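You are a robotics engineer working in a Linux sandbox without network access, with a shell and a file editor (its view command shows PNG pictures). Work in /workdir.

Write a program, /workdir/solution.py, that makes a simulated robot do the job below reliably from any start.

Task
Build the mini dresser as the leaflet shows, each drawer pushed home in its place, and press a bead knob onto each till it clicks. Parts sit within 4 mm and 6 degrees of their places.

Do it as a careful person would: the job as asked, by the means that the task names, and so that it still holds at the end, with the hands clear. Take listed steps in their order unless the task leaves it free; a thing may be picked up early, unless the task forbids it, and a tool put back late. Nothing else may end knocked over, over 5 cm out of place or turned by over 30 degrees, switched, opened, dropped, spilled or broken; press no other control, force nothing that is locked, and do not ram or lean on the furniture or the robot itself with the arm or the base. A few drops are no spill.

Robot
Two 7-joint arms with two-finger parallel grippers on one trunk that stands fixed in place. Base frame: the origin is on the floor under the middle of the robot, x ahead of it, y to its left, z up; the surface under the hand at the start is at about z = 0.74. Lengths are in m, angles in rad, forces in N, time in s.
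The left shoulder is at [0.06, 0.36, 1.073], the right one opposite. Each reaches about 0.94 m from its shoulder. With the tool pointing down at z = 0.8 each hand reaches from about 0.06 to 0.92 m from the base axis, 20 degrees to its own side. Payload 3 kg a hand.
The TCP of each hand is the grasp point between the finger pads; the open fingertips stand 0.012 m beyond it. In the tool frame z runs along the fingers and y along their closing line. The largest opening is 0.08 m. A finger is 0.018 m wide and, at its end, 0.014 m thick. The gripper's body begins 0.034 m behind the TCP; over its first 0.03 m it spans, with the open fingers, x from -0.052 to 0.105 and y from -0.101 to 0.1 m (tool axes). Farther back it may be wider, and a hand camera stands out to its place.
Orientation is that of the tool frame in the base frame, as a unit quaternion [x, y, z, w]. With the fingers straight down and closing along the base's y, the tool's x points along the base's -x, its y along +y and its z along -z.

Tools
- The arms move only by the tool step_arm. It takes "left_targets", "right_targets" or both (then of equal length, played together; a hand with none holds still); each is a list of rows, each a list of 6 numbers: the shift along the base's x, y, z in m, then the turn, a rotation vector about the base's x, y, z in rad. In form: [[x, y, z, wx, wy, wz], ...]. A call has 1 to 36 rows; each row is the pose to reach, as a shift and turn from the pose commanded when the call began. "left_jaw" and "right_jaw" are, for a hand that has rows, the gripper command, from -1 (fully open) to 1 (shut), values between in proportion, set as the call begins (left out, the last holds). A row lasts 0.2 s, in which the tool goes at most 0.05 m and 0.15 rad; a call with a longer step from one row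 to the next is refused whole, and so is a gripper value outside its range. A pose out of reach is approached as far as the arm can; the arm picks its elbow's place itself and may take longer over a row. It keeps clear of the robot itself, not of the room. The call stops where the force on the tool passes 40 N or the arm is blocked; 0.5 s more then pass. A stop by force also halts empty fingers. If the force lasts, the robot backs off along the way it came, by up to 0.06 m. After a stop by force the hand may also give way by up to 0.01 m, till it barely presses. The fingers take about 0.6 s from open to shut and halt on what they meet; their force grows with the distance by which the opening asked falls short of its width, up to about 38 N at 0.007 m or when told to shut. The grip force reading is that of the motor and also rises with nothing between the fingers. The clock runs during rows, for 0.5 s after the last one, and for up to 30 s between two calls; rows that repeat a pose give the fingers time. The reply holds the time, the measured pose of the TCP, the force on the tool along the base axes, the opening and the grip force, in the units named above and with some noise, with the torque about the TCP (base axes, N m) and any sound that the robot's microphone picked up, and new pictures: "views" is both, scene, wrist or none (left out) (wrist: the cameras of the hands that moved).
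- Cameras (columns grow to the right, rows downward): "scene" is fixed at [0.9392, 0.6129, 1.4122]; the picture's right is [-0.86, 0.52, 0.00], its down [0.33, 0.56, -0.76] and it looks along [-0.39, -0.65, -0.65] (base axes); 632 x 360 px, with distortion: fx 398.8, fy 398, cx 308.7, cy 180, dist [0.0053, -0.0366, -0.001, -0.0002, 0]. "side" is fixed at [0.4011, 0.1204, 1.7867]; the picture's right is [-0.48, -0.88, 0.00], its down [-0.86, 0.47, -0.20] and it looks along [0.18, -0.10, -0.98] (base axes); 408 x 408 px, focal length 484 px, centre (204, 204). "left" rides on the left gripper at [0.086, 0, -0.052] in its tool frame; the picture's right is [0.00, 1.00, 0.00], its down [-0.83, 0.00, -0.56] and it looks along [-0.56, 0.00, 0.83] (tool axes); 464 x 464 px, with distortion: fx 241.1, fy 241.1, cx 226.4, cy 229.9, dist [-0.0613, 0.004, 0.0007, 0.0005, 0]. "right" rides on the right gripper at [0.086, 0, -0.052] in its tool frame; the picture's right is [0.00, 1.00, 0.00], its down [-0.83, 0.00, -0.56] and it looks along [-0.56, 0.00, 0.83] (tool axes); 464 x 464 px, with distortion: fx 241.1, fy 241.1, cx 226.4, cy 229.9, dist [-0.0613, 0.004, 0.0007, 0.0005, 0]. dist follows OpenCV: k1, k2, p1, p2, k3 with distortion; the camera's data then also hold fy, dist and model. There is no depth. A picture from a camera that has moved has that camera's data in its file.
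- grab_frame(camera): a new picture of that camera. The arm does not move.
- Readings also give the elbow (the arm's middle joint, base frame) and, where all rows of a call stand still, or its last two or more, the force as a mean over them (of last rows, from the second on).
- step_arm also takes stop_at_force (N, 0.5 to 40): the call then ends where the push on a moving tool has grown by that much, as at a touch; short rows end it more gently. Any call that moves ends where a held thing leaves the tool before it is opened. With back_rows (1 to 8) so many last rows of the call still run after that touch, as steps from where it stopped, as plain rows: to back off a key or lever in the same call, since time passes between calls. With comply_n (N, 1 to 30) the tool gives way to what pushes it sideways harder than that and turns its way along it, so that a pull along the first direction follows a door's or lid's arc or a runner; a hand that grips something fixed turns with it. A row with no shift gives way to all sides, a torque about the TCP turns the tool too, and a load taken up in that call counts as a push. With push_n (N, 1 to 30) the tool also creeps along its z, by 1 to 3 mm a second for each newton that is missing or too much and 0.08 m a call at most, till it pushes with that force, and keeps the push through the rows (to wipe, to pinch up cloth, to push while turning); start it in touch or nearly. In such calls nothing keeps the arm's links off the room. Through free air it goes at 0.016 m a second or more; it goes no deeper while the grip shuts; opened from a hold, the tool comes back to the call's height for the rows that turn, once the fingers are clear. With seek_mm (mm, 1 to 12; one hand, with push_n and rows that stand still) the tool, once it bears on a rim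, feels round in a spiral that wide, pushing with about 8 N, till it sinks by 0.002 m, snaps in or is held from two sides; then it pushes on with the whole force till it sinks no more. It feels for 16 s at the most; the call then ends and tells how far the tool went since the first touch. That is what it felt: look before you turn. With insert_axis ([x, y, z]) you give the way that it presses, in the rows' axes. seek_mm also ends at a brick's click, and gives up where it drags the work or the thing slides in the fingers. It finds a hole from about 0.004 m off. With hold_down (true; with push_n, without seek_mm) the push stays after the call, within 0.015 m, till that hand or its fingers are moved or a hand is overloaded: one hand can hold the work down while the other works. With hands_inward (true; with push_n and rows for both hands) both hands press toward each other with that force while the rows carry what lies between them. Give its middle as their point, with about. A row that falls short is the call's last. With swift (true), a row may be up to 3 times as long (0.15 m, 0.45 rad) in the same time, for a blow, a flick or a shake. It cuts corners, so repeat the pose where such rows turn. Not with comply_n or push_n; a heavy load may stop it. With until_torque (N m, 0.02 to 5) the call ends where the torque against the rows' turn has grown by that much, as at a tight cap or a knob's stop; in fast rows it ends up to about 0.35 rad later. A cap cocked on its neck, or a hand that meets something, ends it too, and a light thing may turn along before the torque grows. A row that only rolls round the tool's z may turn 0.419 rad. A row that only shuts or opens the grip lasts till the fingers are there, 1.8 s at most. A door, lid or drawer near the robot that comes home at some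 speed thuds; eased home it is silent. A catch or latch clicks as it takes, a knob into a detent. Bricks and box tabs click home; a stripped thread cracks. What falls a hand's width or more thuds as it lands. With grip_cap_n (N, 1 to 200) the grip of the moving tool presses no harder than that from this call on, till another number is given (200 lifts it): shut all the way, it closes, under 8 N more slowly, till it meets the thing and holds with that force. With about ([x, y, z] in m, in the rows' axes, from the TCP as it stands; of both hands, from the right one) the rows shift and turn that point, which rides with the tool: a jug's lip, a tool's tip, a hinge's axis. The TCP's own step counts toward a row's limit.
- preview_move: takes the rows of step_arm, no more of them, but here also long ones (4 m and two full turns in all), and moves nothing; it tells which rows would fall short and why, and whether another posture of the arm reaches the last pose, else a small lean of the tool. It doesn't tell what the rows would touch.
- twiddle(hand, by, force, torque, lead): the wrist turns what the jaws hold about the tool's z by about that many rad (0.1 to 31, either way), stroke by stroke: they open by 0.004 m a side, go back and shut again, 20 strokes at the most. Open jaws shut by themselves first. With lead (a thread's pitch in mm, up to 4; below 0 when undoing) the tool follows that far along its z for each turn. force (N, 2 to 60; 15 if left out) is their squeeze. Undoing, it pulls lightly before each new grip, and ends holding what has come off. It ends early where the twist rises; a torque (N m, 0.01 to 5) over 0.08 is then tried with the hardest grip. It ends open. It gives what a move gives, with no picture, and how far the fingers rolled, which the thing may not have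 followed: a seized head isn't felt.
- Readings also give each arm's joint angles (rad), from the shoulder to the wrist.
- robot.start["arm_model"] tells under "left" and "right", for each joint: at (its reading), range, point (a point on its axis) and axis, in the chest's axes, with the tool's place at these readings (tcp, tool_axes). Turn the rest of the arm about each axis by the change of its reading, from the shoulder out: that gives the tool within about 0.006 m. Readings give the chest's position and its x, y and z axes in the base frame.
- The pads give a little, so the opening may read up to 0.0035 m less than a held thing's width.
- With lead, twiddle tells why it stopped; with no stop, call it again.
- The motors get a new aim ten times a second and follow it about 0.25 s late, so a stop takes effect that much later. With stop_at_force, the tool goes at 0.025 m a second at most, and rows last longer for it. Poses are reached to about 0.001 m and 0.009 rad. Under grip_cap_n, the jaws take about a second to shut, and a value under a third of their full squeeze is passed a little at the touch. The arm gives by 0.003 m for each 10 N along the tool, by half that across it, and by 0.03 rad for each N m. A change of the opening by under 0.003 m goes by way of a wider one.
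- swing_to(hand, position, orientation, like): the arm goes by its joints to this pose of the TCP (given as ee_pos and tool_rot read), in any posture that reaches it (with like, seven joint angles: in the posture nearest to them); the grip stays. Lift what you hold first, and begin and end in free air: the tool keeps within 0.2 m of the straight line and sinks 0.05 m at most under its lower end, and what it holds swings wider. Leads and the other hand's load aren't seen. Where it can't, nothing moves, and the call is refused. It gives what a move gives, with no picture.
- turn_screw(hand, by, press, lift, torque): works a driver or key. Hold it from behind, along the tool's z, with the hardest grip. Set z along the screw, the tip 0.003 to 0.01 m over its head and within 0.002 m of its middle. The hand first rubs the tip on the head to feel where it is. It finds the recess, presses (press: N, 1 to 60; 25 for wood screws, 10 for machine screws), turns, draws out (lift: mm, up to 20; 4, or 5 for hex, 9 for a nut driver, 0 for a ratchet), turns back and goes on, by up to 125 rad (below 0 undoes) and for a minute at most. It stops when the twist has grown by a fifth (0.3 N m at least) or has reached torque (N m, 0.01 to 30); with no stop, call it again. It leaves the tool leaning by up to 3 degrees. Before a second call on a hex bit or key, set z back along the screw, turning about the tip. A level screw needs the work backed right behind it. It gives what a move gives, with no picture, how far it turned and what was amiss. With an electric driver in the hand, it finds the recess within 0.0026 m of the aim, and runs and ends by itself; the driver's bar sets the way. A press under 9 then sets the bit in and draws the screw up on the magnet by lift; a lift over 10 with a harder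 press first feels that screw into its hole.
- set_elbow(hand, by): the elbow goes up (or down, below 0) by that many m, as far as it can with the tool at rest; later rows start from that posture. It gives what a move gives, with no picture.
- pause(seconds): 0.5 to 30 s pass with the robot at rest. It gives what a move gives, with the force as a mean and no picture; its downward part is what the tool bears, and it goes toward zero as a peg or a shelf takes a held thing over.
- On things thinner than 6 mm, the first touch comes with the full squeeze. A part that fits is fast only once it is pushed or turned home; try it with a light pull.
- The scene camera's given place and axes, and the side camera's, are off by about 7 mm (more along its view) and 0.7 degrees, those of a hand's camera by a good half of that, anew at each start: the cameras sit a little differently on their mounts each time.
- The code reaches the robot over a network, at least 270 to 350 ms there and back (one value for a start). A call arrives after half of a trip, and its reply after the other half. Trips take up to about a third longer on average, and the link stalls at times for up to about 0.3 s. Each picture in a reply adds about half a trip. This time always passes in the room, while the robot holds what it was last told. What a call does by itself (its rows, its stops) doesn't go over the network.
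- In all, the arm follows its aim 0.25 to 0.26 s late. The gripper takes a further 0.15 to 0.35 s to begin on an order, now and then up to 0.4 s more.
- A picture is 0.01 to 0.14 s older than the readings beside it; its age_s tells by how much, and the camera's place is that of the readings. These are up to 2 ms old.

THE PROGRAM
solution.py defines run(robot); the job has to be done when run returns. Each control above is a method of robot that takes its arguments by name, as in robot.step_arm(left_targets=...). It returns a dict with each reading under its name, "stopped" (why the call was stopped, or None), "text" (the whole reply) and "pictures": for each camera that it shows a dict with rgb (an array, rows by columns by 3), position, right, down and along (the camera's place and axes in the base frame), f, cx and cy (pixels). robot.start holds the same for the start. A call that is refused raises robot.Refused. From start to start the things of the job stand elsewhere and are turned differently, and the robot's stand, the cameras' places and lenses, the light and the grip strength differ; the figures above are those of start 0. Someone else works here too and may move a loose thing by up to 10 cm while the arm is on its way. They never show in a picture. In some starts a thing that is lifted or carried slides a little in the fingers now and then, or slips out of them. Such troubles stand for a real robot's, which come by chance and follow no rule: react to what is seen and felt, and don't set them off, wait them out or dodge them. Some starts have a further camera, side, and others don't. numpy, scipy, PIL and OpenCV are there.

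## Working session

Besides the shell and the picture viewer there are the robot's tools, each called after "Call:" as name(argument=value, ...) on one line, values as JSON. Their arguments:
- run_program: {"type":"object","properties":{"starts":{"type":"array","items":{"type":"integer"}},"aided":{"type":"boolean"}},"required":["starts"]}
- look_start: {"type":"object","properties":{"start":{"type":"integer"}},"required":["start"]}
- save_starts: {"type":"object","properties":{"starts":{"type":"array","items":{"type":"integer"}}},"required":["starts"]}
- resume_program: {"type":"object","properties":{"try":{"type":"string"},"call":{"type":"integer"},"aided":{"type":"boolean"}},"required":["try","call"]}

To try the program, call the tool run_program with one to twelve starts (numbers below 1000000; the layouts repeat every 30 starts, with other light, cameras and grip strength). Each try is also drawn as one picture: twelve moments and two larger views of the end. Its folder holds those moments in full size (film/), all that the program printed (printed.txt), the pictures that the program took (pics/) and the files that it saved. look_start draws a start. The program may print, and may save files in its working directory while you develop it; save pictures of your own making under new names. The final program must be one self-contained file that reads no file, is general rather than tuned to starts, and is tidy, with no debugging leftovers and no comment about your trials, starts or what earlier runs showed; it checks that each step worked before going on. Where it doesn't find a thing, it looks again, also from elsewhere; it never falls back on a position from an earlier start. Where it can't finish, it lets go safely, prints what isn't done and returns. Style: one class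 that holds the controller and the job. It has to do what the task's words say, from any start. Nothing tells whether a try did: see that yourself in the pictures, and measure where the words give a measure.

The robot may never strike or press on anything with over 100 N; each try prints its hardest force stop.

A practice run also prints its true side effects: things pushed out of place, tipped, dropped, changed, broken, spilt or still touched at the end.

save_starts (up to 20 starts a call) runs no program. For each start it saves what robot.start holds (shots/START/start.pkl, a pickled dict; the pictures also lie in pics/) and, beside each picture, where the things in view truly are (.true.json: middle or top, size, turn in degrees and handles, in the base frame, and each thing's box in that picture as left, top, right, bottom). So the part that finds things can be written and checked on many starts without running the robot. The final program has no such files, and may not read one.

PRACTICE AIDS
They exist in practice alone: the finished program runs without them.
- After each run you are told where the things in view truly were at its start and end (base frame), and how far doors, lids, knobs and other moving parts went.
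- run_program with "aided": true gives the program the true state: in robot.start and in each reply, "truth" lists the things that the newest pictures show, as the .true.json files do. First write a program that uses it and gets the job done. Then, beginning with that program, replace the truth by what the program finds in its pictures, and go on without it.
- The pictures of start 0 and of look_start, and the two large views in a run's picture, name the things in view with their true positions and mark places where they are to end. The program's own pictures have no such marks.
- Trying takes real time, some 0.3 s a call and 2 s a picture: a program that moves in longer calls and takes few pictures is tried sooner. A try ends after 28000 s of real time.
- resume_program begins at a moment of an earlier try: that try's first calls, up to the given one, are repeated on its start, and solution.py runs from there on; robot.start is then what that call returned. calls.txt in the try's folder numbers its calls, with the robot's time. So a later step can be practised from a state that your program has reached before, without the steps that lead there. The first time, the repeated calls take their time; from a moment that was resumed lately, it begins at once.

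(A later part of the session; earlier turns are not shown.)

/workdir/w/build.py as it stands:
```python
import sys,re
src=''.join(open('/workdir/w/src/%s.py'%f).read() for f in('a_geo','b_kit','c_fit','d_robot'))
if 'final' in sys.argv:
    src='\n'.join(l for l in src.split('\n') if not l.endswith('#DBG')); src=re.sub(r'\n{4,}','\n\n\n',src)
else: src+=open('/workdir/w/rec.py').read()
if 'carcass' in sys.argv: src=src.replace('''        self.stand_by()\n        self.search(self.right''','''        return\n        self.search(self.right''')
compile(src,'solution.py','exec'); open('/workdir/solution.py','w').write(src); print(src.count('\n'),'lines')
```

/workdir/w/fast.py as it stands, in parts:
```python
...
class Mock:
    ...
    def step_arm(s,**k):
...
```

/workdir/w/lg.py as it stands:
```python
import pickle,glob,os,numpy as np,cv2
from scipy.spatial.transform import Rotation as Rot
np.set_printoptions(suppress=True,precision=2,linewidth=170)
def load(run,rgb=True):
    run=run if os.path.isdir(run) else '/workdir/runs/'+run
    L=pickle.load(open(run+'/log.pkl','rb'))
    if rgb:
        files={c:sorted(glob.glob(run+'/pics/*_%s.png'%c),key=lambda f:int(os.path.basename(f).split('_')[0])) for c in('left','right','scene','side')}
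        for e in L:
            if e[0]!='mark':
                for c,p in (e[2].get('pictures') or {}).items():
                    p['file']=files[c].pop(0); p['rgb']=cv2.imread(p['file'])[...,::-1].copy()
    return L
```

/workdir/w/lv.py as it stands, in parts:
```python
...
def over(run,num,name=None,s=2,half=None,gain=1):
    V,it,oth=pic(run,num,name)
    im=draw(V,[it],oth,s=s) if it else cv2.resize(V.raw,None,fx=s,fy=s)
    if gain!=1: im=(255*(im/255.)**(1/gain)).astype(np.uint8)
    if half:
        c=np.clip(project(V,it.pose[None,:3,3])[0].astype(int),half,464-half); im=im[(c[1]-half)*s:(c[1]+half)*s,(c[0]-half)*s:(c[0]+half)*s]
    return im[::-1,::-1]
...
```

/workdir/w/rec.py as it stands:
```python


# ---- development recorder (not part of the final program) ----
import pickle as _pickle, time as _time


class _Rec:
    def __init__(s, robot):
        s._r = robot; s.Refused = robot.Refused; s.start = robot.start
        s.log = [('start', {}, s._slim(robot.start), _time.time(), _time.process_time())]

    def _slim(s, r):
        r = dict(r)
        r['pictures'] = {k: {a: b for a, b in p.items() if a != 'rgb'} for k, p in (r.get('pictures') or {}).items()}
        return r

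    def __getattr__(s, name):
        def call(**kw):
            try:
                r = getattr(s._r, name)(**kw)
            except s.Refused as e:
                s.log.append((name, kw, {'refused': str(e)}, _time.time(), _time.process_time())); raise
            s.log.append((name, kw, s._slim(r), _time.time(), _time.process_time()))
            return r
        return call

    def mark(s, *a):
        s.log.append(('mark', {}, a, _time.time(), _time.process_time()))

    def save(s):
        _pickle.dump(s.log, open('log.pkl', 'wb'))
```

View /workdir/w/o.png

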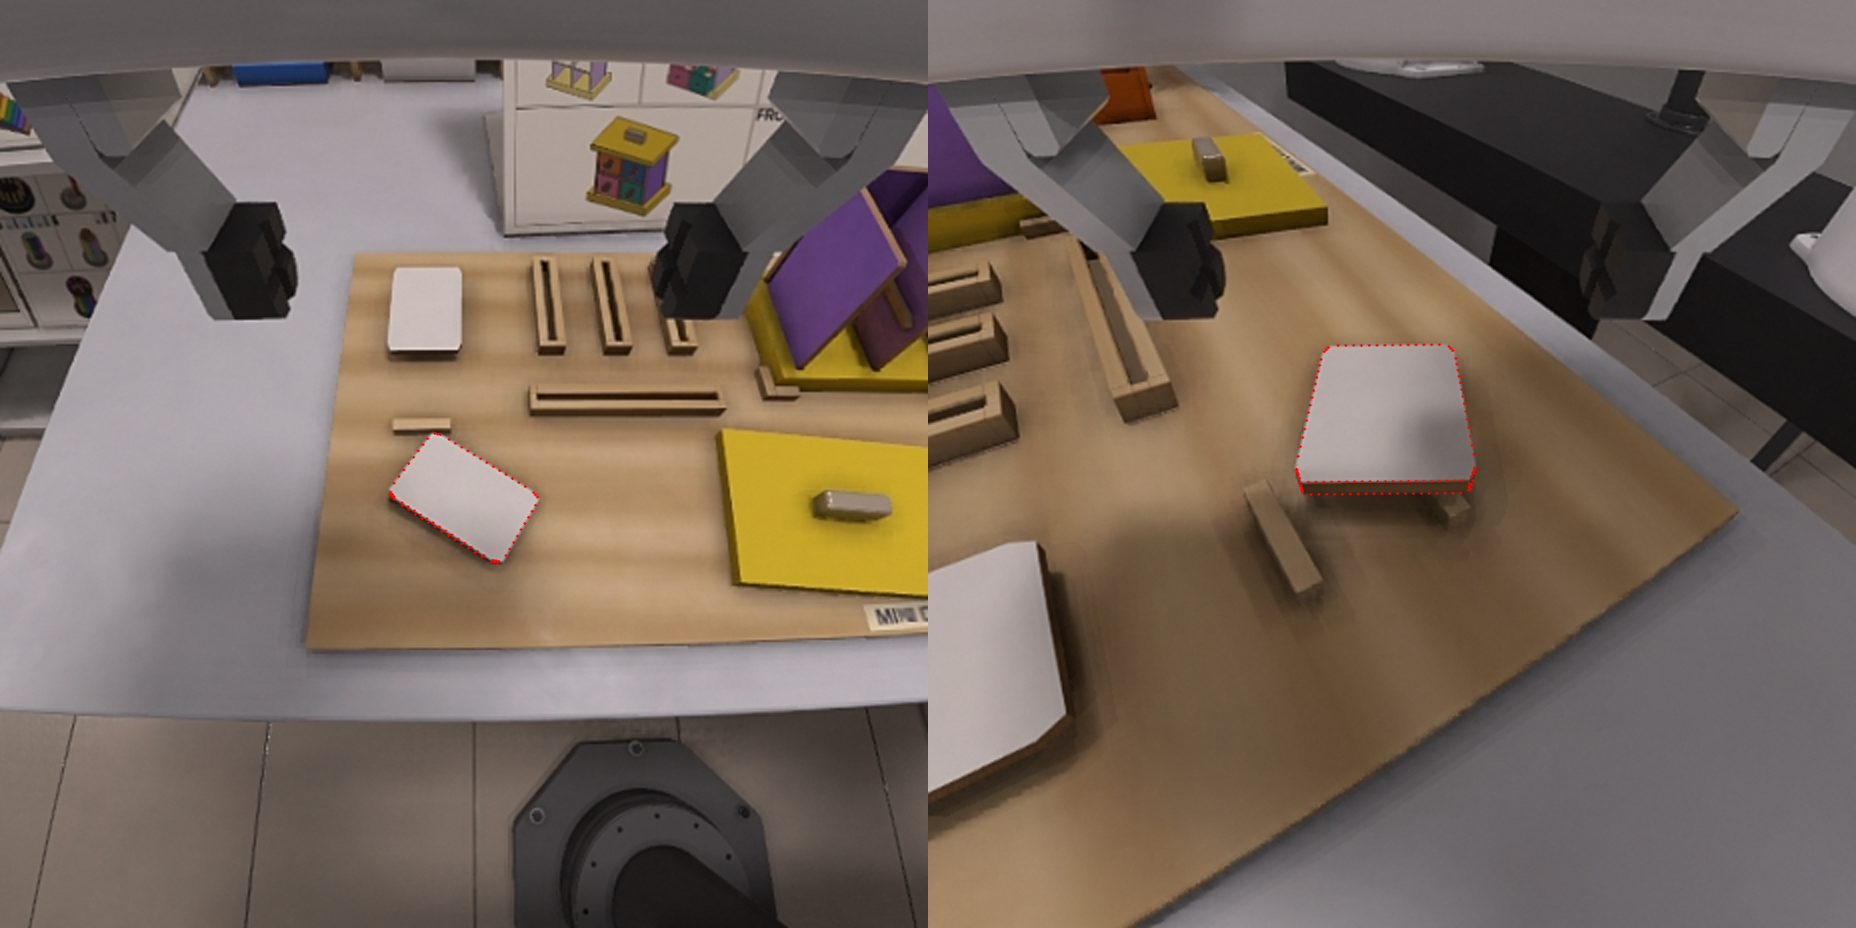

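```bash
cd /workdir/w && python lv.py 020_start214 'blue knob' -a -f | cut -c1-200 | grep -v '^   creep' | sed -n '20,200p' | grep -n -E 'heard|peg|setback|step|fit blue' ; python lv.py 020_start214 'blue knob' -a -f | cut -c1-200 | grep -v '^   creep' | grep -E '#(77[0-9]|78[0-5]|80[0-9]|81[0-9]) '; cat > t23.py <<'EOF'
from vt import *
for run in sorted(os.listdir('/workdir/runs')):
    if run[:3] not in('017','018','020'): continue
    L=load(run,False); s=''
    for e in L:
        if e[0]=='mark':
            if e[2][0]=='peg' and e[2][-1]: s+=' [%s %.1f F%.1f]'%(e[2][1][:2],e[2][2][0],e[2][4][0])
            if e[2][0]=='step': step=e[2][1]
        else:
            t=e[2].get('text','')
            for l in t.split('\n'):
                if 'heard' in l: s+=' '+l.split('heard: ')[1]
    print(run,s)
EOF
python t23.py
```

```text
8:   fit blue drawer 0.68 v[96] seat [-0.3 0.7 -0.0 0.0 -0.1 0.7] 
9:   fit blue knob 0.47 v[96] seat [-72.9 0.3 0.7 0.1 -0.0 -0.1] 
31:   peg blue knob [3.0 -0.0 0.3 -0.2 0.1 -0.0] [0.0 0.0] [-5.7 0.6 1.3] False
54:   peg blue knob [2.5 0.1 -0.0 -0.2 0.1 -0.0] [0.0 0.0] [-5.5 0.6 3.0] False
76:   peg blue knob [2.7 1.0 -0.1 -0.3 0.1 -0.2] [0.8 0.0] [-5.9 0.4 2.8] False
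99:   peg blue knob [3.1 -1.0 0.3 -0.2 0.1 -0.0] [-0.8 0.0] [-5.3 0.3 1.1] False
121:   peg blue knob [2.8 -0.1 -0.2 0.2 0.2 -0.0] [0.0 -0.8] [-5.5 0.4 2.6] False
125:   fit blue drawer 0.11 v[97] seat [-1.2 0.2 -0.0 0.0 -0.1 0.2] 
126:   fit blue knob 0.44 v[97] seat [-76.1 -0.2 0.4 0.0 0.8 -0.5] 
129:  #785 1293s l r2 [-72.3 -30.3 79.4 -180.4 40.6 -0.1] F [-1.4 -0.7 0.1] w15.8 heard: snap 
130:   peg blue knob [-9.6 0.6 0.7 0.1 0.3 0.1] [0.0 0.8] [-1.4 -0.7 0.1] True
137:   fit blue knob 0.08 v[98] seat [-0.2 -0.1 0.0 0.0 -0.0 -0.1] 
138:   fit blue knob 0.22 v[98] seat [-3.9 -0.4 0.1 -0.0 0.0 0.0] 
139:   setback blue knob the blue knob is not seen in its place
140:#791 step blue knob 1
142:   fit blue knob 0.50 v[99] seat [-8.0 -0.3 0.1 -0.0 0.1 -0.1] 
162:   fit blue knob 0.41 v[100] seat [0.0 -0.5 -0.0 0.0 0.3 -0.4] 
  #770 1273s l r2 [-65.4 -30.7 78.3 -180.0 39.9 0.2] F [0.2 1.0 -0.4] w15.8  
  #771 1274s l r2 [-64.5 -30.3 78.3 -180.0 39.9 0.2] F [-0.7 -0.4 -0.6] w15.8  
  #772 1276s l r2 [-64.2 -29.4 77.7 -180.0 39.9 0.2] F [-0.2 0.1 0.1] w15.8  
  #773 1277s l r2 [-63.0 -29.7 77.6 -180.0 39.9 0.2] F [0.1 0.1 0.0] w15.8  
  #774 1278s l r2 [-62.7 -30.9 77.5 -180.0 39.9 0.2] F [-0.3 -0.2 -0.4] w15.8  
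  #775 1279s l r2 [-61.9 -30.1 77.6 -180.0 39.9 0.2] F [-1.1 0.8 -0.3] w15.8  
  #776 1280s l r2 [-61.9 -30.1 77.5 -180.0 39.9 0.2] F [-0.7 -0.4 0.6] w15.8  
  #777 1282s l r2 [-60.8 -30.6 77.6 -180.0 39.9 0.2] F [-1.7 -0.2 0.4] w15.8  
  #778 1283s l r2 [-60.0 -29.9 78.5 -180.0 39.9 0.2] F [-2.1 0.1 -0.1] w15.8  
  #779 1284s l r2 [-59.6 -30.3 78.6 -180.0 39.9 0.2] F [-3.2 0.2 -0.6] w15.8  
  #780 1285s l r2 [-59.3 -30.6 78.4 -180.0 39.9 0.2] F [-5.5 0.4 2.6] w15.8  
  #781 1287s l r7 [-72.0 -30.8 77.2 -180.0 39.9 0.2] F [0.6 -1.0 -0.1] w15.8  
  #782 1289s l r3 [-137.2 -30.6 79.2 -180.1 40.0 -0.1] F [0.0 0.0 -1.0] w15.8  
  #784 1292s l r7 [-73.4 -30.2 79.3 -180.6 40.7 -0.3] F [-0.9 0.0 0.2] w15.8  
  #785 1293s l r2 [-72.3 -30.3 79.4 -180.4 40.6 -0.1] F [-1.4 -0.7 0.1] w15.8 heard: snap 
  #800 1313s l r2 [-66.8 -29.4 78.8 -180.1 40.0 -0.1] F [-0.6 -0.1 -0.4] w16.0  
  #801 1314s l r2 [-66.3 -30.4 78.7 -180.1 40.0 -0.1] F [0.2 -1.2 0.8] w16.0  
  #802 1315s l r2 [-64.1 -30.0 78.5 -180.1 40.0 -0.1] F [-0.5 -0.4 0.6] w16.0  
  #803 1316s l r2 [-64.3 -30.1 78.5 -180.1 40.0 -0.1] F [-0.1 0.4 0.0] w16.0  
  #804 1318s l r2 [-63.0 -30.6 78.4 -180.1 40.1 -0.2] F [-0.9 -0.6 1.8] w16.0  
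  #805 1319s l r2 [-62.3 -30.0 78.7 -180.1 40.0 -0.1] F [0.3 -0.2 0.0] w16.0  
  #806 1320s l r2 [-62.2 -30.0 78.7 -180.1 40.0 -0.1] F [-1.2 0.0 0.3] w16.0  
  #807 1321s l r2 [-61.1 -30.2 78.6 -180.1 40.0 -0.1] F [-1.8 0.0 0.1] w16.0  
  #808 1323s l r2 [-61.0 -30.4 77.8 -180.1 40.0 -0.1] F [0.4 0.8 -0.9] w20.7  
  #809 1324s l r3 [-91.6 -31.6 78.7 -180.2 39.9 -0.1] F [-0.4 -0.7 0.2] w20.7  
  #810 1326s l r3 [-149.1 -29.7 66.5 -180.1 40.0 -0.1] F [0.6 0.0 0.0] w20.7  
  #812 1331s l r12 [-60.0 281.0 190.3 -179.9 39.9 0.1] F [-0.3 -0.4 -0.6] w20.7  
  #813 1332s r r1 [-60.4 -279.5 188.5 0.3 -0.3 -0.0] F [0.4 0.5 -0.1] w39.7  
017_start122 
017_start125  snap [pi 0.7 F-1.3] snap [te 0.4 F-3.2] snap [or 1.7 F-3.4] snap [bl 2.2 F-2.8]
017_start128  snap [pi 0.6 F-3.7] snap [te 1.1 F-1.6] snap [or 1.4 F-1.0] snap [bl 1.8 F-1.2]
017_start139  thud snap [pi 0.5 F-0.6] snap [te 1.1 F-0.7] snap [or 3.0 F-2.3] snap [bl 2.5 F-2.6]
017_start141  snap [pi 0.6 F-2.2] snap [te -0.1 F-0.7] snap [or 2.6 F-2.0] snap [bl 2.6 F-0.8]
017_start142  snap [pi 0.5 F-2.0] snap [te 0.3 F-2.4] snap [or 2.8 F-2.3] snap [bl 1.9 F-1.6]
018_start150  snap [pi 1.1 F-2.6] snap [te -0.3 F-1.0] snap [or 2.0 F-3.2] snap [bl 2.3 F-1.9]
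018_start152  snap [pi 0.6 F-1.3] snap [te 0.7 F-1.8] snap [or 2.5 F-0.6] snap [bl 2.1 F-3.2]
018_start153 
018_start156  snap [pi -0.1 F-2.5] snap [te 0.0 F-1.9] snap [or 2.2 F-1.8] snap [bl 2.7 F-2.4]
018_start157  snap [pi 0.5 F-3.3] snap [te 0.2 F-2.8] snap [or 1.8 F-2.1] snap [bl 1.2 F-3.0]
018_start161  snap [pi 0.4 F-1.1] snap [te 0.3 F-0.2] snap [or 2.5 F-2.0] snap [bl 2.1 F-1.3]
018_start163  snap [pi 0.3 F-1.8] snap [te 0.1 F-1.6] snap [or 1.6 F-2.3] snap [bl 1.7 F-2.2]
018_start165  snap [pi 0.9 F-3.6] snap [te 0.8 F-3.0] snap [or 1.7 F-1.4] snap [bl 2.5 F-2.4]
018_start170  snap [pi -0.2 F-1.2] snap [te -0.1 F-0.5] snap [or 1.9 F-3.2] snap [bl 1.4 F-3.6]
018_start175  snap [pi -0.0 F0.4] snap [te 0.2 F-1.7] snap [or 1.2 F-1.4] snap [bl 1.9 F-3.2]
018_start176  snap [pi 0.0 F-0.5] snap [te 0.1 F-0.7] snap [or 2.8 F-1.7] snap [bl 3.0 F-1.7]
018_start179  snap [pi 1.8 F-2.3] snap [te 0.1 F-1.7] snap [or 2.1 F-3.3] snap [bl 1.4 F-2.1]
020_start210  snap [pi 1.0 F-1.9] snap [te 0.2 F-0.2] snap [or 1.8 F-1.3] snap [bl 1.5 F-2.1]
020_start211  snap [pi 0.4 F-2.2] snap [te 0.5 F-1.3] snap [or 1.6 F-2.3] snap [bl 2.2 F-1.3]
020_start212  snap [pi 0.3 F0.0] snap [te -0.1 F-1.7] snap [or 2.0 F-1.8] snap [bl 2.0 F-0.6]
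020_start213  snap [pi 0.4 F-2.0] snap [te 0.7 F-1.1] snap [or 2.1 F-1.4] snap [bl 2.0 F-1.9]
020_start214  thud snap [pi -0.2 F-0.2] snap [te 0.3 F-1.1] snap [or 1.2 F-1.7] snap [bl -9.6 F-1.4]
020_start215  snap [pi 0.2 F-0.5] snap [te 0.4 F-0.7] snap [or 2.7 F-1.0] snap [bl 2.1 F-2.1]
020_start216  snap [pi 0.6 F-0.7] snap [te 0.4 F-1.6] snap [or 2.5 F-0.7] snap [bl 1.5 F-3.1]
020_start217  snap [pi -0.2 F-0.9] snap [te 0.2 F-2.2] snap [or 1.8 F-2.3] snap [bl 2.3 F-2.6]
020_start218  snap [pi -0.1 F-0.4] snap [te -0.0 F-1.2] snap [or 2.0 F-1.9] snap [bl 1.7 F-1.3]
020_start219 
020_start220  snap [pi 1.0 F-2.1] snap [te 0.6 F-0.9] snap [or 2.0 F-1.3] snap [bl 2.1 F-3.1]
020_start221  snap [pi -0.3 F-1.0] snap [te 0.4 F-1.2] snap [or 2.6 F-1.0] snap [bl 2.3 F-2.9]
```

```bash
cd /workdir/w && python lv.py 020_start214 'blue knob' -a -f | cut -c1-200 | grep -v '^   creep' | sed -n '20,75p'; python -c "
from lv import *
a=[over('020_start214',n,'blue drawer',s=2) for n in (96,97)]
cv2.imwrite('o.png',np.hstack(a)[...,::-1])
"
```

```text
  #668 1147s l r9 [-169.6 -0.0 3.8 -177.6 40.0 1.5] F [-0.1 0.9 0.3] w40.2  
  #669 1148s l r5 [-170.3 -0.4 -0.3 -177.8 40.0 1.3] F [-0.8 -0.3 0.4] w40.2  
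  #670 1149s l r1 [-170.2 -0.2 -1.4 -177.8 40.0 1.3] F [0.5 -0.2 0.4] w40.2  
  #671 1151s l r2 [-170.2 -0.3 -1.3 -177.7 39.6 1.8] F [0.1 0.8 0.4] w15.8  
  #672 1152s l r2 [-170.2 -0.4 10.3 -177.7 39.6 1.8] F [0.0 0.6 -0.7] w15.8  
  #673 1154s l r3 [-134.8 -29.4 79.3 -180.2 40.0 0.1] F [-1.3 -0.8 -0.3] w15.8  
   fit plinth 0.50 v[96] seat [0.0 0.0 0.0 0.0 0.0 0.0] 
   fit blue drawer 0.68 v[96] seat [-0.3 0.7 -0.0 0.0 -0.1 0.7] 
   fit blue knob 0.47 v[96] seat [-72.9 0.3 0.7 0.1 -0.0 -0.1] 
   slid blue knob [1.1 0.2 0.0 -0.0 0.0 0.0]
  #675 1157s l r7 [-72.1 -29.7 79.0 -179.9 40.1 -0.2] F [-0.3 0.1 0.0] w15.8  
  #676 1158s l r2 [-71.4 -29.4 79.0 -179.9 40.1 -0.0] F [-0.1 0.5 0.1] w15.8  
  #677 1159s l r2 [-70.6 -30.5 79.0 -180.1 40.2 -0.2] F [0.2 0.8 0.0] w15.8  
  #678 1161s l r2 [-69.6 -30.0 79.0 -179.9 40.2 -0.0] F [0.1 -0.4 -0.5] w15.8  
  #679 1162s l r2 [-69.2 -31.0 78.0 -179.9 40.1 -0.0] F [-0.2 -0.5 -0.1] w15.8  
  #680 1163s l r2 [-68.3 -30.7 78.0 -179.9 40.1 -0.0] F [0.2 0.2 0.5] w15.8  
  #681 1164s l r2 [-68.3 -30.7 77.9 -179.9 40.1 -0.0] F [-0.2 0.3 0.1] w15.8  
  #682 1165s l r2 [-67.5 -29.5 79.7 -180.1 40.1 -0.2] F [-0.4 -0.6 1.0] w15.8  
  #683 1166s l r2 [-66.5 -29.1 78.6 -179.9 40.1 -0.0] F [0.0 0.1 -0.3] w15.8  
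  #684 1168s l r2 [-65.7 -30.3 78.3 -180.1 40.1 -0.2] F [0.9 -0.1 -0.7] w15.8  
  #685 1169s l r2 [-64.4 -30.3 78.2 -180.1 40.1 -0.2] F [-0.2 0.1 -0.4] w15.8  
  #686 1170s l r2 [-64.4 -30.5 78.3 -179.9 40.1 -0.0] F [0.5 0.3 -0.4] w15.8  
  #687 1171s l r2 [-63.4 -30.0 79.1 -179.9 40.1 -0.0] F [0.3 -0.9 -1.2] w15.8  
  #688 1172s l r2 [-62.0 -30.1 78.0 -179.9 40.1 -0.0] F [-1.8 -0.1 1.0] w15.8  
  #689 1174s l r2 [-61.5 -31.2 78.8 -179.9 40.1 -0.0] F [0.1 0.3 -0.7] w15.8  
  #690 1175s l r2 [-60.6 -30.4 78.8 -180.1 40.1 -0.2] F [-0.6 0.5 -0.2] w15.8  
  #691 1176s l r2 [-59.9 -30.2 78.9 -180.1 40.0 -0.2] F [-2.3 -0.8 0.1] w15.8  
  #692 1177s l r2 [-60.2 -30.1 78.4 -180.1 40.1 -0.4] F [-3.0 -0.1 0.6] w15.8  
  #693 1178s l r2 [-59.2 -30.3 79.3 -180.1 40.0 -0.2] F [-3.5 -0.4 0.8] w15.8  
  #694 1180s l r2 [-59.1 -30.5 78.9 -180.1 40.0 -0.2] F [-5.7 0.6 1.3] w15.8  
   peg blue knob [3.0 -0.0 0.3 -0.2 0.1 -0.0] [0.0 0.0] [-5.7 0.6 1.3] False
  #695 1182s l r8 [-71.5 -30.3 78.2 -179.9 40.1 -0.0] F [-0.5 0.2 -0.7] w15.8  
  #696 1183s l r1 [-73.0 -30.0 78.3 -179.9 40.1 -0.0] F [0.5 -0.2 -0.7] w15.8  
  #697 1184s l r2 [-71.8 -29.5 78.1 -179.9 40.1 -0.0] F [-0.1 -0.7 -0.7] w15.8  
  #698 1185s l r2 [-71.2 -30.6 78.6 -179.9 40.1 -0.0] F [-0.4 -0.4 -0.5] w15.8  
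  #699 1186s l r2 [-70.3 -30.2 78.5 -179.9 40.1 -0.0] F [-0.7 0.6 0.0] w15.8  
  #700 1188s l r2 [-68.8 -30.5 78.6 -179.9 40.1 -0.0] F [0.0 -0.2 -0.5] w15.8  
  #701 1189s l r2 [-68.0 -30.2 79.3 -179.9 40.1 -0.0] F [0.2 -0.3 0.0] w15.8  
  #702 1190s l r2 [-66.9 -29.7 79.4 -179.9 40.1 -0.0] F [0.5 0.1 0.2] w15.8  
  #703 1191s l r2 [-67.4 -31.0 77.8 -180.1 40.1 -0.2] F [0.3 0.8 0.4] w15.8  
  #704 1192s l r2 [-66.4 -30.5 78.7 -179.9 40.1 -0.0] F [-0.1 0.1 -0.4] w15.8  
  #705 1194s l r2 [-65.6 -29.8 79.6 -179.9 40.1 -0.0] F [0.1 -0.3 -1.1] w15.8  
  #706 1195s l r2 [-65.5 -29.9 78.6 -179.9 40.1 -0.0] F [-0.3 -0.6 -0.5] w15.8  
  #707 1196s l r2 [-64.1 -30.0 78.6 -179.9 40.1 -0.0] F [-0.8 -0.3 -0.5] w15.8  
  #708 1197s l r2 [-64.2 -30.1 78.6 -179.9 40.1 -0.0] F [0.3 0.1 0.3] w15.8  
  #709 1198s l r2 [-62.9 -30.2 77.9 -179.9 40.1 -0.0] F [-0.8 0.6 -0.3] w15.8  
  #710 1200s l r2 [-62.1 -29.9 78.1 -179.9 40.1 -0.0] F [-0.6 -0.6 0.8] w15.8  
  #711 1201s l r2 [-61.9 -30.9 79.1 -179.9 40.1 -0.0] F [-0.8 -0.2 -2.1] w15.8  
  #712 1202s l r2 [-60.5 -31.0 78.5 -180.1 40.1 -0.2] F [-1.2 -0.2 -0.5] w15.8  
  #713 1203s l r2 [-60.1 -30.7 78.6 -179.9 40.1 -0.0] F [-1.5 -0.1 -0.1] w15.8  
  #714 1204s l r2 [-60.1 -30.3 78.8 -179.9 40.1 -0.0] F [-1.8 -0.4 0.3] w15.8  
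  #715 1206s l r2 [-60.1 -30.2 78.8 -179.9 40.1 -0.0] F [-3.5 0.2 0.1] w15.8  
  #716 1207s l r2 [-59.6 -30.4 78.6 -180.1 40.0 -0.2] F [-5.5 0.6 3.0] w15.8  
   peg blue knob [2.5 0.1 -0.0 -0.2 0.1 -0.0] [0.0 0.0] [-5.5 0.6 3.0] False
  #717 1209s l r7 [-70.4 -30.5 78.4 -179.9 40.1 -0.0] F [-0.4 1.2 -0.1] w15.8  
  #718 1210s l r1 [-72.5 -29.4 78.3 -179.9 40.1 -0.0] F [0.7 -0.6 0.3] w15.8  
```

View /workdir/w/o.png

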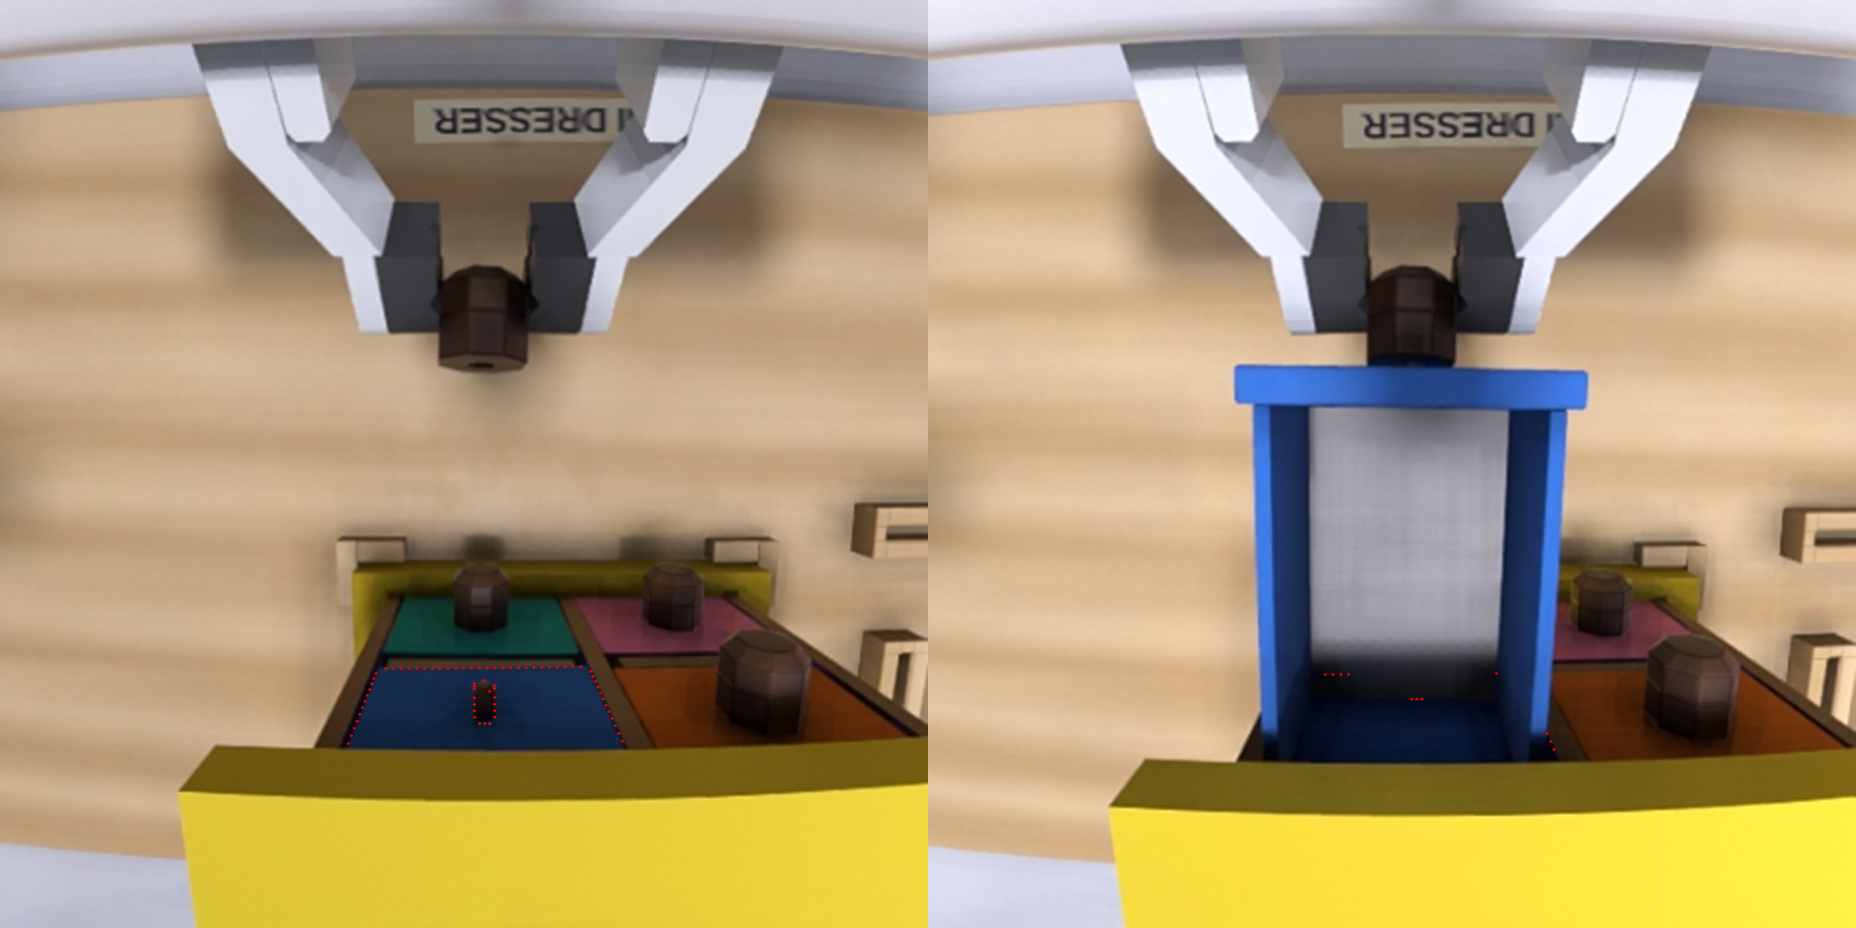

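```bash
cd /workdir/w && sed -n '692,697p' ../runs/020_start214/calls.txt | cut -c1-200; cp ../solution.py sol_020.py; rm -rf src_020; cp -r src src_020; cat > ../solution.py <<'EOF'
import numpy as np
def run(robot):
    def show(tag, r):
        t = [l for l in r['text'].split('\n') if 'heard' in l]
        print(tag, np.round(np.array(r['left_ee_pos']) * 1e3, 1), np.round(r['left_wrist_force'], 1), t)
    r = robot.start
    show('start', r)
    for i in range(30):
        r = robot.step_arm(left_targets=[[0.0005, 0, 0, 0, 0, 0]] * 3)
        show(i, r)
        if r['left_wrist_force'][0] < -13:
            break
    for i in range(3):
        r = robot.step_arm(left_targets=[[-0.001, 0, 0, 0, 0, 0]] * 3)
        show(-i, r)
    robot.step_arm(left_targets=[[0] * 6] * 3, left_jaw=0.45)
    robot.step_arm(left_targets=[[-0.01 * k, 0, 0, 0, 0, 0] for k in range(1, 6)], views='both')
EOF
```

```text
692 1177.2 s step_arm
693 1178.4 s step_arm
694 1179.6 s step_arm
695 1182.0 s step_arm
696 1182.9 s step_arm
697 1184.1 s step_arm
```

Call:
resume_program(try="020_start214", call=694)

```text
start 214: the program ran to its end; ended at 1220 s after 35 calls; force stops 1, the hardest at 45 N; side effects: none; picture: runs/021_start214/film.png
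truly, at the start (base frame, m): side panel middle [0.61, 0.332, 0.805], turned 0.0 degrees; middle panel middle [0.61, 0.285, 0.805], turned 0.0 degrees; side panel middle [0.61, 0.238, 0.805], turned -180.0 degrees; wide panel middle [0.52, 0.285, 0.805], turned -90.0 degrees; card shelf middle [0.6, 0.43, 0.759], turned -90.0 degrees; card shelf middle [0.475, 0.43, 0.759], turned -90.0 degrees; dresser top middle [0.415, 0.075, 0.761], turned -162.0 degrees; card drawer middle [0.468, -0.15, 0.769], turned -90.0 degrees; card drawer middle [0.593, -0.06, 0.769], turned -90.0 degrees; card drawer middle [0.468, -0.06, 0.769], turned -90.0 degrees; card drawer middle [0.593, -0.15, 0.769], turned -90.0 degrees; bead knob middle [0.612, -0.24, 0.756], turned -90.0 degrees; bead knob middle [0.552, -0.24, 0.756], turned -90.0 degrees; bead knob middle [0.492, -0.24, 0.756], turned -90.0 degrees; bead knob middle [0.432, -0.24, 0.756], turned -90.0 degrees; mini dresser board middle [0.515, 0.095, 0.75], turned -90.0 degrees
truly, at the end (base frame, m): side panel middle [0.61, 0.332, 0.805], turned 0.0 degrees; middle panel middle [0.538, 0.077, 0.797], turned 88.0 degrees; side panel middle [0.586, 0.036, 0.814], turned -179.0 degrees; wide panel middle [0.633, 0.094, 0.809], turned -89.0 degrees; card shelf middle [0.6, 0.43, 0.759], turned -90.0 degrees; card shelf middle [0.476, 0.428, 0.759], turned -96.0 degrees; dresser top middle [0.415, 0.074, 0.761], turned -162.0 degrees; card drawer middle [0.431, 0.173, 0.775], turned -89.0 degrees; card drawer middle [0.594, -0.06, 0.769], turned -90.0 degrees; card drawer middle [0.469, -0.06, 0.769], turned -90.0 degrees; card drawer middle [0.594, -0.15, 0.769], turned -90.0 degrees; bead knob middle [0.612, -0.24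, 0.756], turned -90.0 degrees; bead knob middle [0.552, -0.24, 0.756], turned -90.0 degrees; bead knob middle [0.492, -0.24, 0.756], turned -90.0 degrees; bead knob middle [0.432, -0.24, 0.756], turned -90.0 degrees; mini dresser board middle [0.515, 0.095, 0.75], turned -90.0 degrees
start [416.9  96.5 923.4] [ 0.6 -0.6 -0.4] []
0 [417.6  96.5 923.5] [ 0.  -0.1 -0.4] []
1 [417.6  96.5 923.5] [-0.5  0.  -0.8] []
2 [418.5  96.9 923.7] [0.9 0.  0. ] []
3 [418.5  96.9 923.7] [ 0.1  0.5 -0.6] []
4 [419.9  96.8 923.6] [-0.5  0.3  1.3] []
5 [419.7  96.8 922.6] [ 0.  -0.2  0.3] []
6 [420.7  97.3 923.4] [-0.9 -0.6  0. ] []
7 [421.4  97.1 923.5] [-0.1  0.4  0.3] []
8 [421.5  97.1 923.5] [ 0.2 -0.8 -0.3] []
9 [421.5  97.1 923.5] [0.5 0.4 1.1] []
10 [421.5  97.1 923.5] [ 0.9  0.2 -0.1] []
11 [422.9  96.6 923.6] [-0.6  1.1  0.1] []
12 [422.9  96.6 923.6] [-0.2 -0.1  0.1] []
13 [423.9  97.3 923.6] [-0.1  1.1 -0.5] []
14 [423.9  97.3 923.6] [ 0.6 -0.3 -0.1] []
15 [424.8  97.1 922.7] [-0.2  0.1  0.2] []
16 [424.8  97.1 922.8] [0.4 0.1 0.4] []
17 [425.   96.4 922.5] [-0.3 -0.8  0.8] []
18 [426.1  96.8 922.7] [-0.1 -0.5  0.2] []
19 [426.   96.8 922.7] [ 0.2 -0.5 -0.2] []
20 [427.   97.2 922.9] [-0.1  1.   0.3] []
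21 [427.5  96.2 922.6] [-0.5 -1.   0.8] []
22 [428.4  96.9 922.9] [-0.2  0.   0.1] []
23 [429.2  97.4 922.7] [ 0.5 -0.1 -0.3] []
24 [429.2  97.4 922.6] [ 0.2 -0.6 -0.4] []
25 [429.8  97.2 923.6] [-1.1  0.5  0.9] []
26 [430.8  97.7 923.5] [ 0.8 -0.4  0.2] []
27 [430.8  97.7 923.6] [-0.3  0.1 -0.9] []
28 [430.7  97.6 923.5] [0.2 0.4 0. ] []
29 [431.6  97.4 923.8] [ 0.  -0.3  0.1] []
0 [430.1  97.4 924. ] [-0.4 -0.3  0.9] []
-1 [429.5  98.  924. ] [ 0.3  0.2 -0.5] []
-2 [428.6  97.3 924. ] [-0.3  1.2 -0.1] []
```

```bash
cd /workdir/w && python build.py final && ls src_020 && diff -rq src src_020; ls; cat fast.py | head -120
```

```text
1284 lines
a_geo.py
b_kit.py
c_fit.py
d_robot.py
t_models.py
a.png
aimv.py
arm.py
b.png
build.py
c.png
cal.py
col.py
cor0.pkl
cors.pkl
data1.py
err.pkl
fast.py
gauges.pkl
geo.py
head.py
ik.py
k1.py
k2.py
lg.py
lv.py
m0.png
m1.png
m1.py
m2.png
m2.py
mc.py
mock.py
mont.py
o.png
one.py
proto.py
proto1.py
proto2.py
proto3.py
proto4.py
q.py
rec.py
sol_020.py
src
src_013
src_016
src_017
src_018
src_020
t1.py
t10.py
t11.py
t12.py
t13.py
t14.py
t15.py
t16.py
t17.py
t18.py
t2.py
t20.py
t21.pkl
t21.py
t22.py
t23.py
t3.py
t4.py
t5.py
t6.py
t7.py
t8.py
t9.py
up.py
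vt.py
vt_add.py
# fast.py [layout numbers] : kinematic mock with arm model and perfect vision
import re,sys,os,numpy as np,time
import arm
src=open('/workdir/solution.py').read(); exec(compile(src,'/workdir/solution.py','exec'))
np.set_printoptions(suppress=True,precision=2,linewidth=200)
LAY=[((685,-5),(-175,-28,-176)),((585,45),(-176,143,-91)),((535,45),(-197,80,87)),((735,45),(-163,25,-27)),((585,95),(-170,-20,-162)),((535,95),(-150,164,87)),((635,95),(-211,167,91)),((535,95),(-163,200,75)),((735,95),(-151,93,-87)),((585,-5),(-151,57,-96)),((585,95),(-160,-3,-20)),((735,95),(-190,134,78)),((635,95),(-172,115,143)),((585,-55),(-163,190,-90)),((585,-5),(-163,190,-90)),((685,45),(-160,-10,119)),((585,95),(-170,151,-129)),((685,45),(-176,146,31)),((635,45),(-163,190,-90)),((535,45),(-163,190,-90)),((635,95),(-176,159,-146)),((735,-55),(-184,206,-103)),((535,45),(-124,-29,-94)),((685,45),(-193,206,-81)),((735,45),(-163,190,-90)),((535,95),(-183,131,-170)),((585,-55),(-172,124,12)),((735,45),(-196,97,-98)),((585,45),(-151,69,-75)),((535,95),(-186,107,-109)),((535,-55),(-190,30,10)),((735,-55),(-140,-20,100))]
def segd(a,b,c,d):
    t=np.linspace(0,1,8)[:,None]; return np.linalg.norm((a+t*(b-a))[:,None]-(c+t*(d-c))[None],axis=2).min()
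class Mock:
    class Refused(Exception): pass
    def __init__(s,O,top):
        s.K=K=make_kit(); s.o=o=at(*O,748); K['plinth'].pose=o@at(z=18); s.rows=s.calls=s.pics=0; s.step='survey'; s.worst={}
        for n,a in{'back panel':at(-65,190,57,90),'right panel':at(25,140,57),'middle panel':at(25,190,57),'left panel':at(25,240,57),'right shelf':at(-110,335,11.5),'left shelf':at(15,335,11.5),
            'pink drawer':at(-117,-245,21),'teal drawer':at(8,-155,21),'orange drawer':at(-117,-155,21),'blue drawer':at(8,-245,21),'top':at(top[0],top[1],6,top[2]+90),
            'pink knob':at(-153.5,-335,8.1),'teal knob':at(-93.5,-335,8.1),'orange knob':at(-33.5,-335,8.1),'blue knob':at(26.5,-335,8.1)}.items(): K[n].pose=o@a
        for n,a in EXTRA.items(): K[n].pose=o@at(*a)
        s.q={h:arm.AM[h]['at'].copy() for h in('left','right')}; s.P={h:frame(*arm.fk(h,s.q[h])[:2]) for h in s.q}; s.w={'left':80,'right':80}; s.held={}
        s.start=s.reply(); s.start['pictures']={h:s.pic(h) for h in s.P}; s.start['arm_model']=arm.D['arm_model']; s.start['chest position']=arm.CH
    def reply(s,text=''):
        r={'text':text,'stopped':None,'pictures':{}}
        for h,P in s.P.items(): r.update({h+'_ee_pos':list(P[:3,3]),h+'_tool_rot':list(Rotation.from_matrix(P[:3,:3]).as_quat()),h+'_wrist_force':[0,0,0],h+'_gripper_width':s.w[h]*MM,h+'_joint angles':list(s.q[h]),h+'_elbow':list(arm.fk(h,s.q[h])[2][3])})
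        return r
    def pic(s,h):
        s.pics+=1; C=s.P[h]@MOUNT
        return dict(rgb=np.zeros((8,8,3),np.uint8),position=C[:3,3],right=C[:3,0],down=C[:3,1],along=C[:3,2],f=241,cx=230,cy=230)
    def pause(s,seconds): return s.reply()
    def grab_frame(s,camera): return {'pictures':{camera:s.pic(camera)}}
    def note(s,k,v,h):
        if k not in s.worst or v<s.worst[k][0]: s.worst[k]=(v,s.step,coordinates(inverse(s.o@at(z=18))@s.P[h],-70 if h=='left' else 70).round().astype(int))
    def check(s,h):
        q=s.q[h]; lo,hi=arm.AM[h]['range'].T; m=np.minimum(q-lo,hi-q); s.note(h[0]+' limit j%d'%(m.argmin()+1),m.min(),h) if m.min()<0.15 else None
        if q[3]<0.85: s.note(h[0]+' stretch',q[3],h)
        F={g:arm.fk(g,s.q[g]) for g in s.q}
        x,_,pts,ax=F[h]; sv=np.linalg.svd(np.r_[np.cross(ax,x-pts).T,ax.T*.3])[1][-1]
        if sv<0.04: s.note(h[0]+' sing '+s.step.split()[-1],sv,h)
        if abs(q[2])>1.0: s.note(h[0]+' q3',-abs(q[2]),h)
        if h=='right':
            v=F[h][2][3][1]-s.o[1,3]+0.51
            if v<0.06: s.note('wall',v,h)
        S={g:[(F[g][2][3],F[g][2][4]),(F[g][2][4],F[g][2][6]),(F[g][2][6],F[g][0]-0.1*F[g][1][:,2])] for g in F}
        d=min(segd(*a,*b) for a in S['left'] for b in S['right'])
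        if d<0.22: s.note('arms',d,h)
        z=F[h][2][4][2]-0.748
        if z<0.17: s.note(h[0]+' wrist z',z,h)
    def follow(s,h,R,real):
        q=s.q[h]; P0=s.P[h]; short=0
        for r in R:
            G=frame(P0[:3,3]+r[:3],twist(r)[:3,:3]@P0[:3,:3]); q1=arm.track(h,q,G[:3,3],G[:3,:3],it=4 if real else 14); P=frame(*arm.fk(h,q1)[:2]); d=apart(P,G)
            if d[0]>1: q1=arm.track(h,q1,G[:3,3],G[:3,:3],it=8); P=frame(*arm.fk(h,q1)[:2]); d=apart(P,G)
            bad=d[0]>2 or d[1]>1; short=max(short,d[0] if bad else 0)
            if real:
                s.q[h]=q1; s.P[h]=G; s.check(h)
                if np.abs(q1-q).max()>0.5: s.note(h[0]+' jump',-np.abs(q1-q).max(),h)
                if bad: s.note(h[0]+' SHORT',-d[0],h)
            q=q1
        return short
    def preview_move(s,**k):
        h='left' if 'left_targets' in k else 'right'
        return {'text':'fall short' if s.follow(h,np.array(k[h+'_targets']),False) else 'ok'}
    def swing_to(s,hand,position,orientation,like):
        h=hand; G=frame(position,Rotation.from_quat(orientation).as_matrix()); like=np.array(like); q=arm.track(h,like,G[:3,3],G[:3,:3],it=40,null=lambda q:.3*(like-q)); q=arm.track(h,q,G[:3,3],G[:3,:3]); q0=s.q[h]; P0=s.P[h]
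        assert apart(frame(*arm.fk(h,q)[:2]),G)[0]<1,'swing'
        for t in np.linspace(0,1,12):
            s.q[h]=q0+t*(q-q0); s.P[h]=frame(*arm.fk(h,s.q[h])[:2]); s.check(h); s.note(h[0]+' swing dev',-np.linalg.norm(s.P[h][:3,3]-(P0[:3,3]*(1-t)+t*G[:3,3])),h)
        s.P[h]=G; s.calls+=1; s.swings=getattr(s,'swings',0)+1
        return s.reply()
    def step_arm(s,**k):
        h='left' if 'left_targets' in k else 'right'; R=np.array(k[h+'_targets']); s.rows+=len(R); s.calls+=1; text=''
        assert len(R)<=36
        T=[np.eye(4)]+[twist(r) for r in R]
        for a,b in zip(T,T[1:]):
            d=apart(a,b)
            if d[0]>50 or d[1]>8.59: raise s.Refused('long row %s'%d)
        if h+'_jaw' in k:
            s.w0=s.w[h]; s.w[h]=40*(1-k[h+'_jaw'])
            if s.w[h]>0:
                if h in s.held:
                    p=s.held.pop(h)[0]; n=B.kit[s.step]
                    if h=='left' and offset(s.o,p.pose)[0]>-90 and abs(offset(s.o,p.pose)[1])<70: p.pose=s.o@at(z=18)@n.seat
            else:
                G=np.array(list(product((-6,0,6),np.arange(-s.w0/2,s.w0/2,.25),(0,4,8,11)))); ys=G[:,1]
                for p in list(s.K.values())[1:]:
                    pts=apply(inverse(p.pose)@s.P[h],G*MM); ins=np.any([((pts@b.planes[:,:3].T+b.planes[:,3])<0).all(1) for b in p.solids],0)
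                    if ins.any() and ('drawer' not in p.name or apart(p.pose,s.o@at(z=18)@p.seat)[0]>20): s.w[h]=min(np.ptp(ys[ins]),17) if 'knob' in p.name else np.ptp(ys[ins]); s.held[h]=(p,inverse(s.P[h])@p.pose)
        if 'stop_at_force' in k and s.step=='survey':
            R=R[:1].copy(); R[0,:3]=[0,0,0.778-s.P[h][2,3]]; text='changed by as much as was asked'
        s.follow(h,R,True)
        if os.environ.get('T') and re.search(os.environ['T'],h[0]+' '+s.step): print('     ',s.step,h[0],len(R),coordinates(inverse(s.o@at(z=18))@s.P[h],-70 if h=='left' else 70).round().astype(int),s.q[h],'elb',arm.fk(h,s.q[h])[2][3])
        if h in s.held:
            p,H=s.held[h]; p.pose=s.P[h]@H
            if 'knob' in p.name and h=='left' and -54<offset(s.o,p.pose)[0]: text='heard: snap'
        return s.reply(text)
def refine(item,views,*a,**k):
    T=m.K[item.name].pose
    if 'shelf' in item.name and apart(T,item.pose)[1]>90: T=m.K[item.name].pose=T@at(yaw=180)
    item.pose=T; return 1.0
def overlap(*a,**k): return 1.0
def spot(item,*a,**k): return 1.0,m.K[item.name].pose
def calibrate(views,plinth): return np.eye(4),1.0
def shade(view,pose,points):
    p=np.array(points)
    if abs(p[0,0])>30: return 10 if p[0,0]>0 else 100
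    return 10 if p[0,0]>0 and np.abs(p[:,1]).max()<2 else 100
def mark(self,*a):
    if a[0]=='step': m.step=a[1]
DresserBuilder.mark=mark; DresserBuilder.note=lambda *a:None
EXTRA=eval(os.environ.get('EXTRA','{}'))
for i in (map(int,sys.argv[1:]) if sys.argv[1:] else range(len(LAY))):
    m=Mock(*LAY[i]); print('==',i,LAY[i]); B=DresserBuilder(m); B.run(); print('  calls',m.calls,'rows',m.rows,'pics',m.pics,'swings',getattr(m,'swings',0))
    for k,v in sorted(m.worst.items()): print('   %s %.3f'%(k,v[0]),*v[1:])
```

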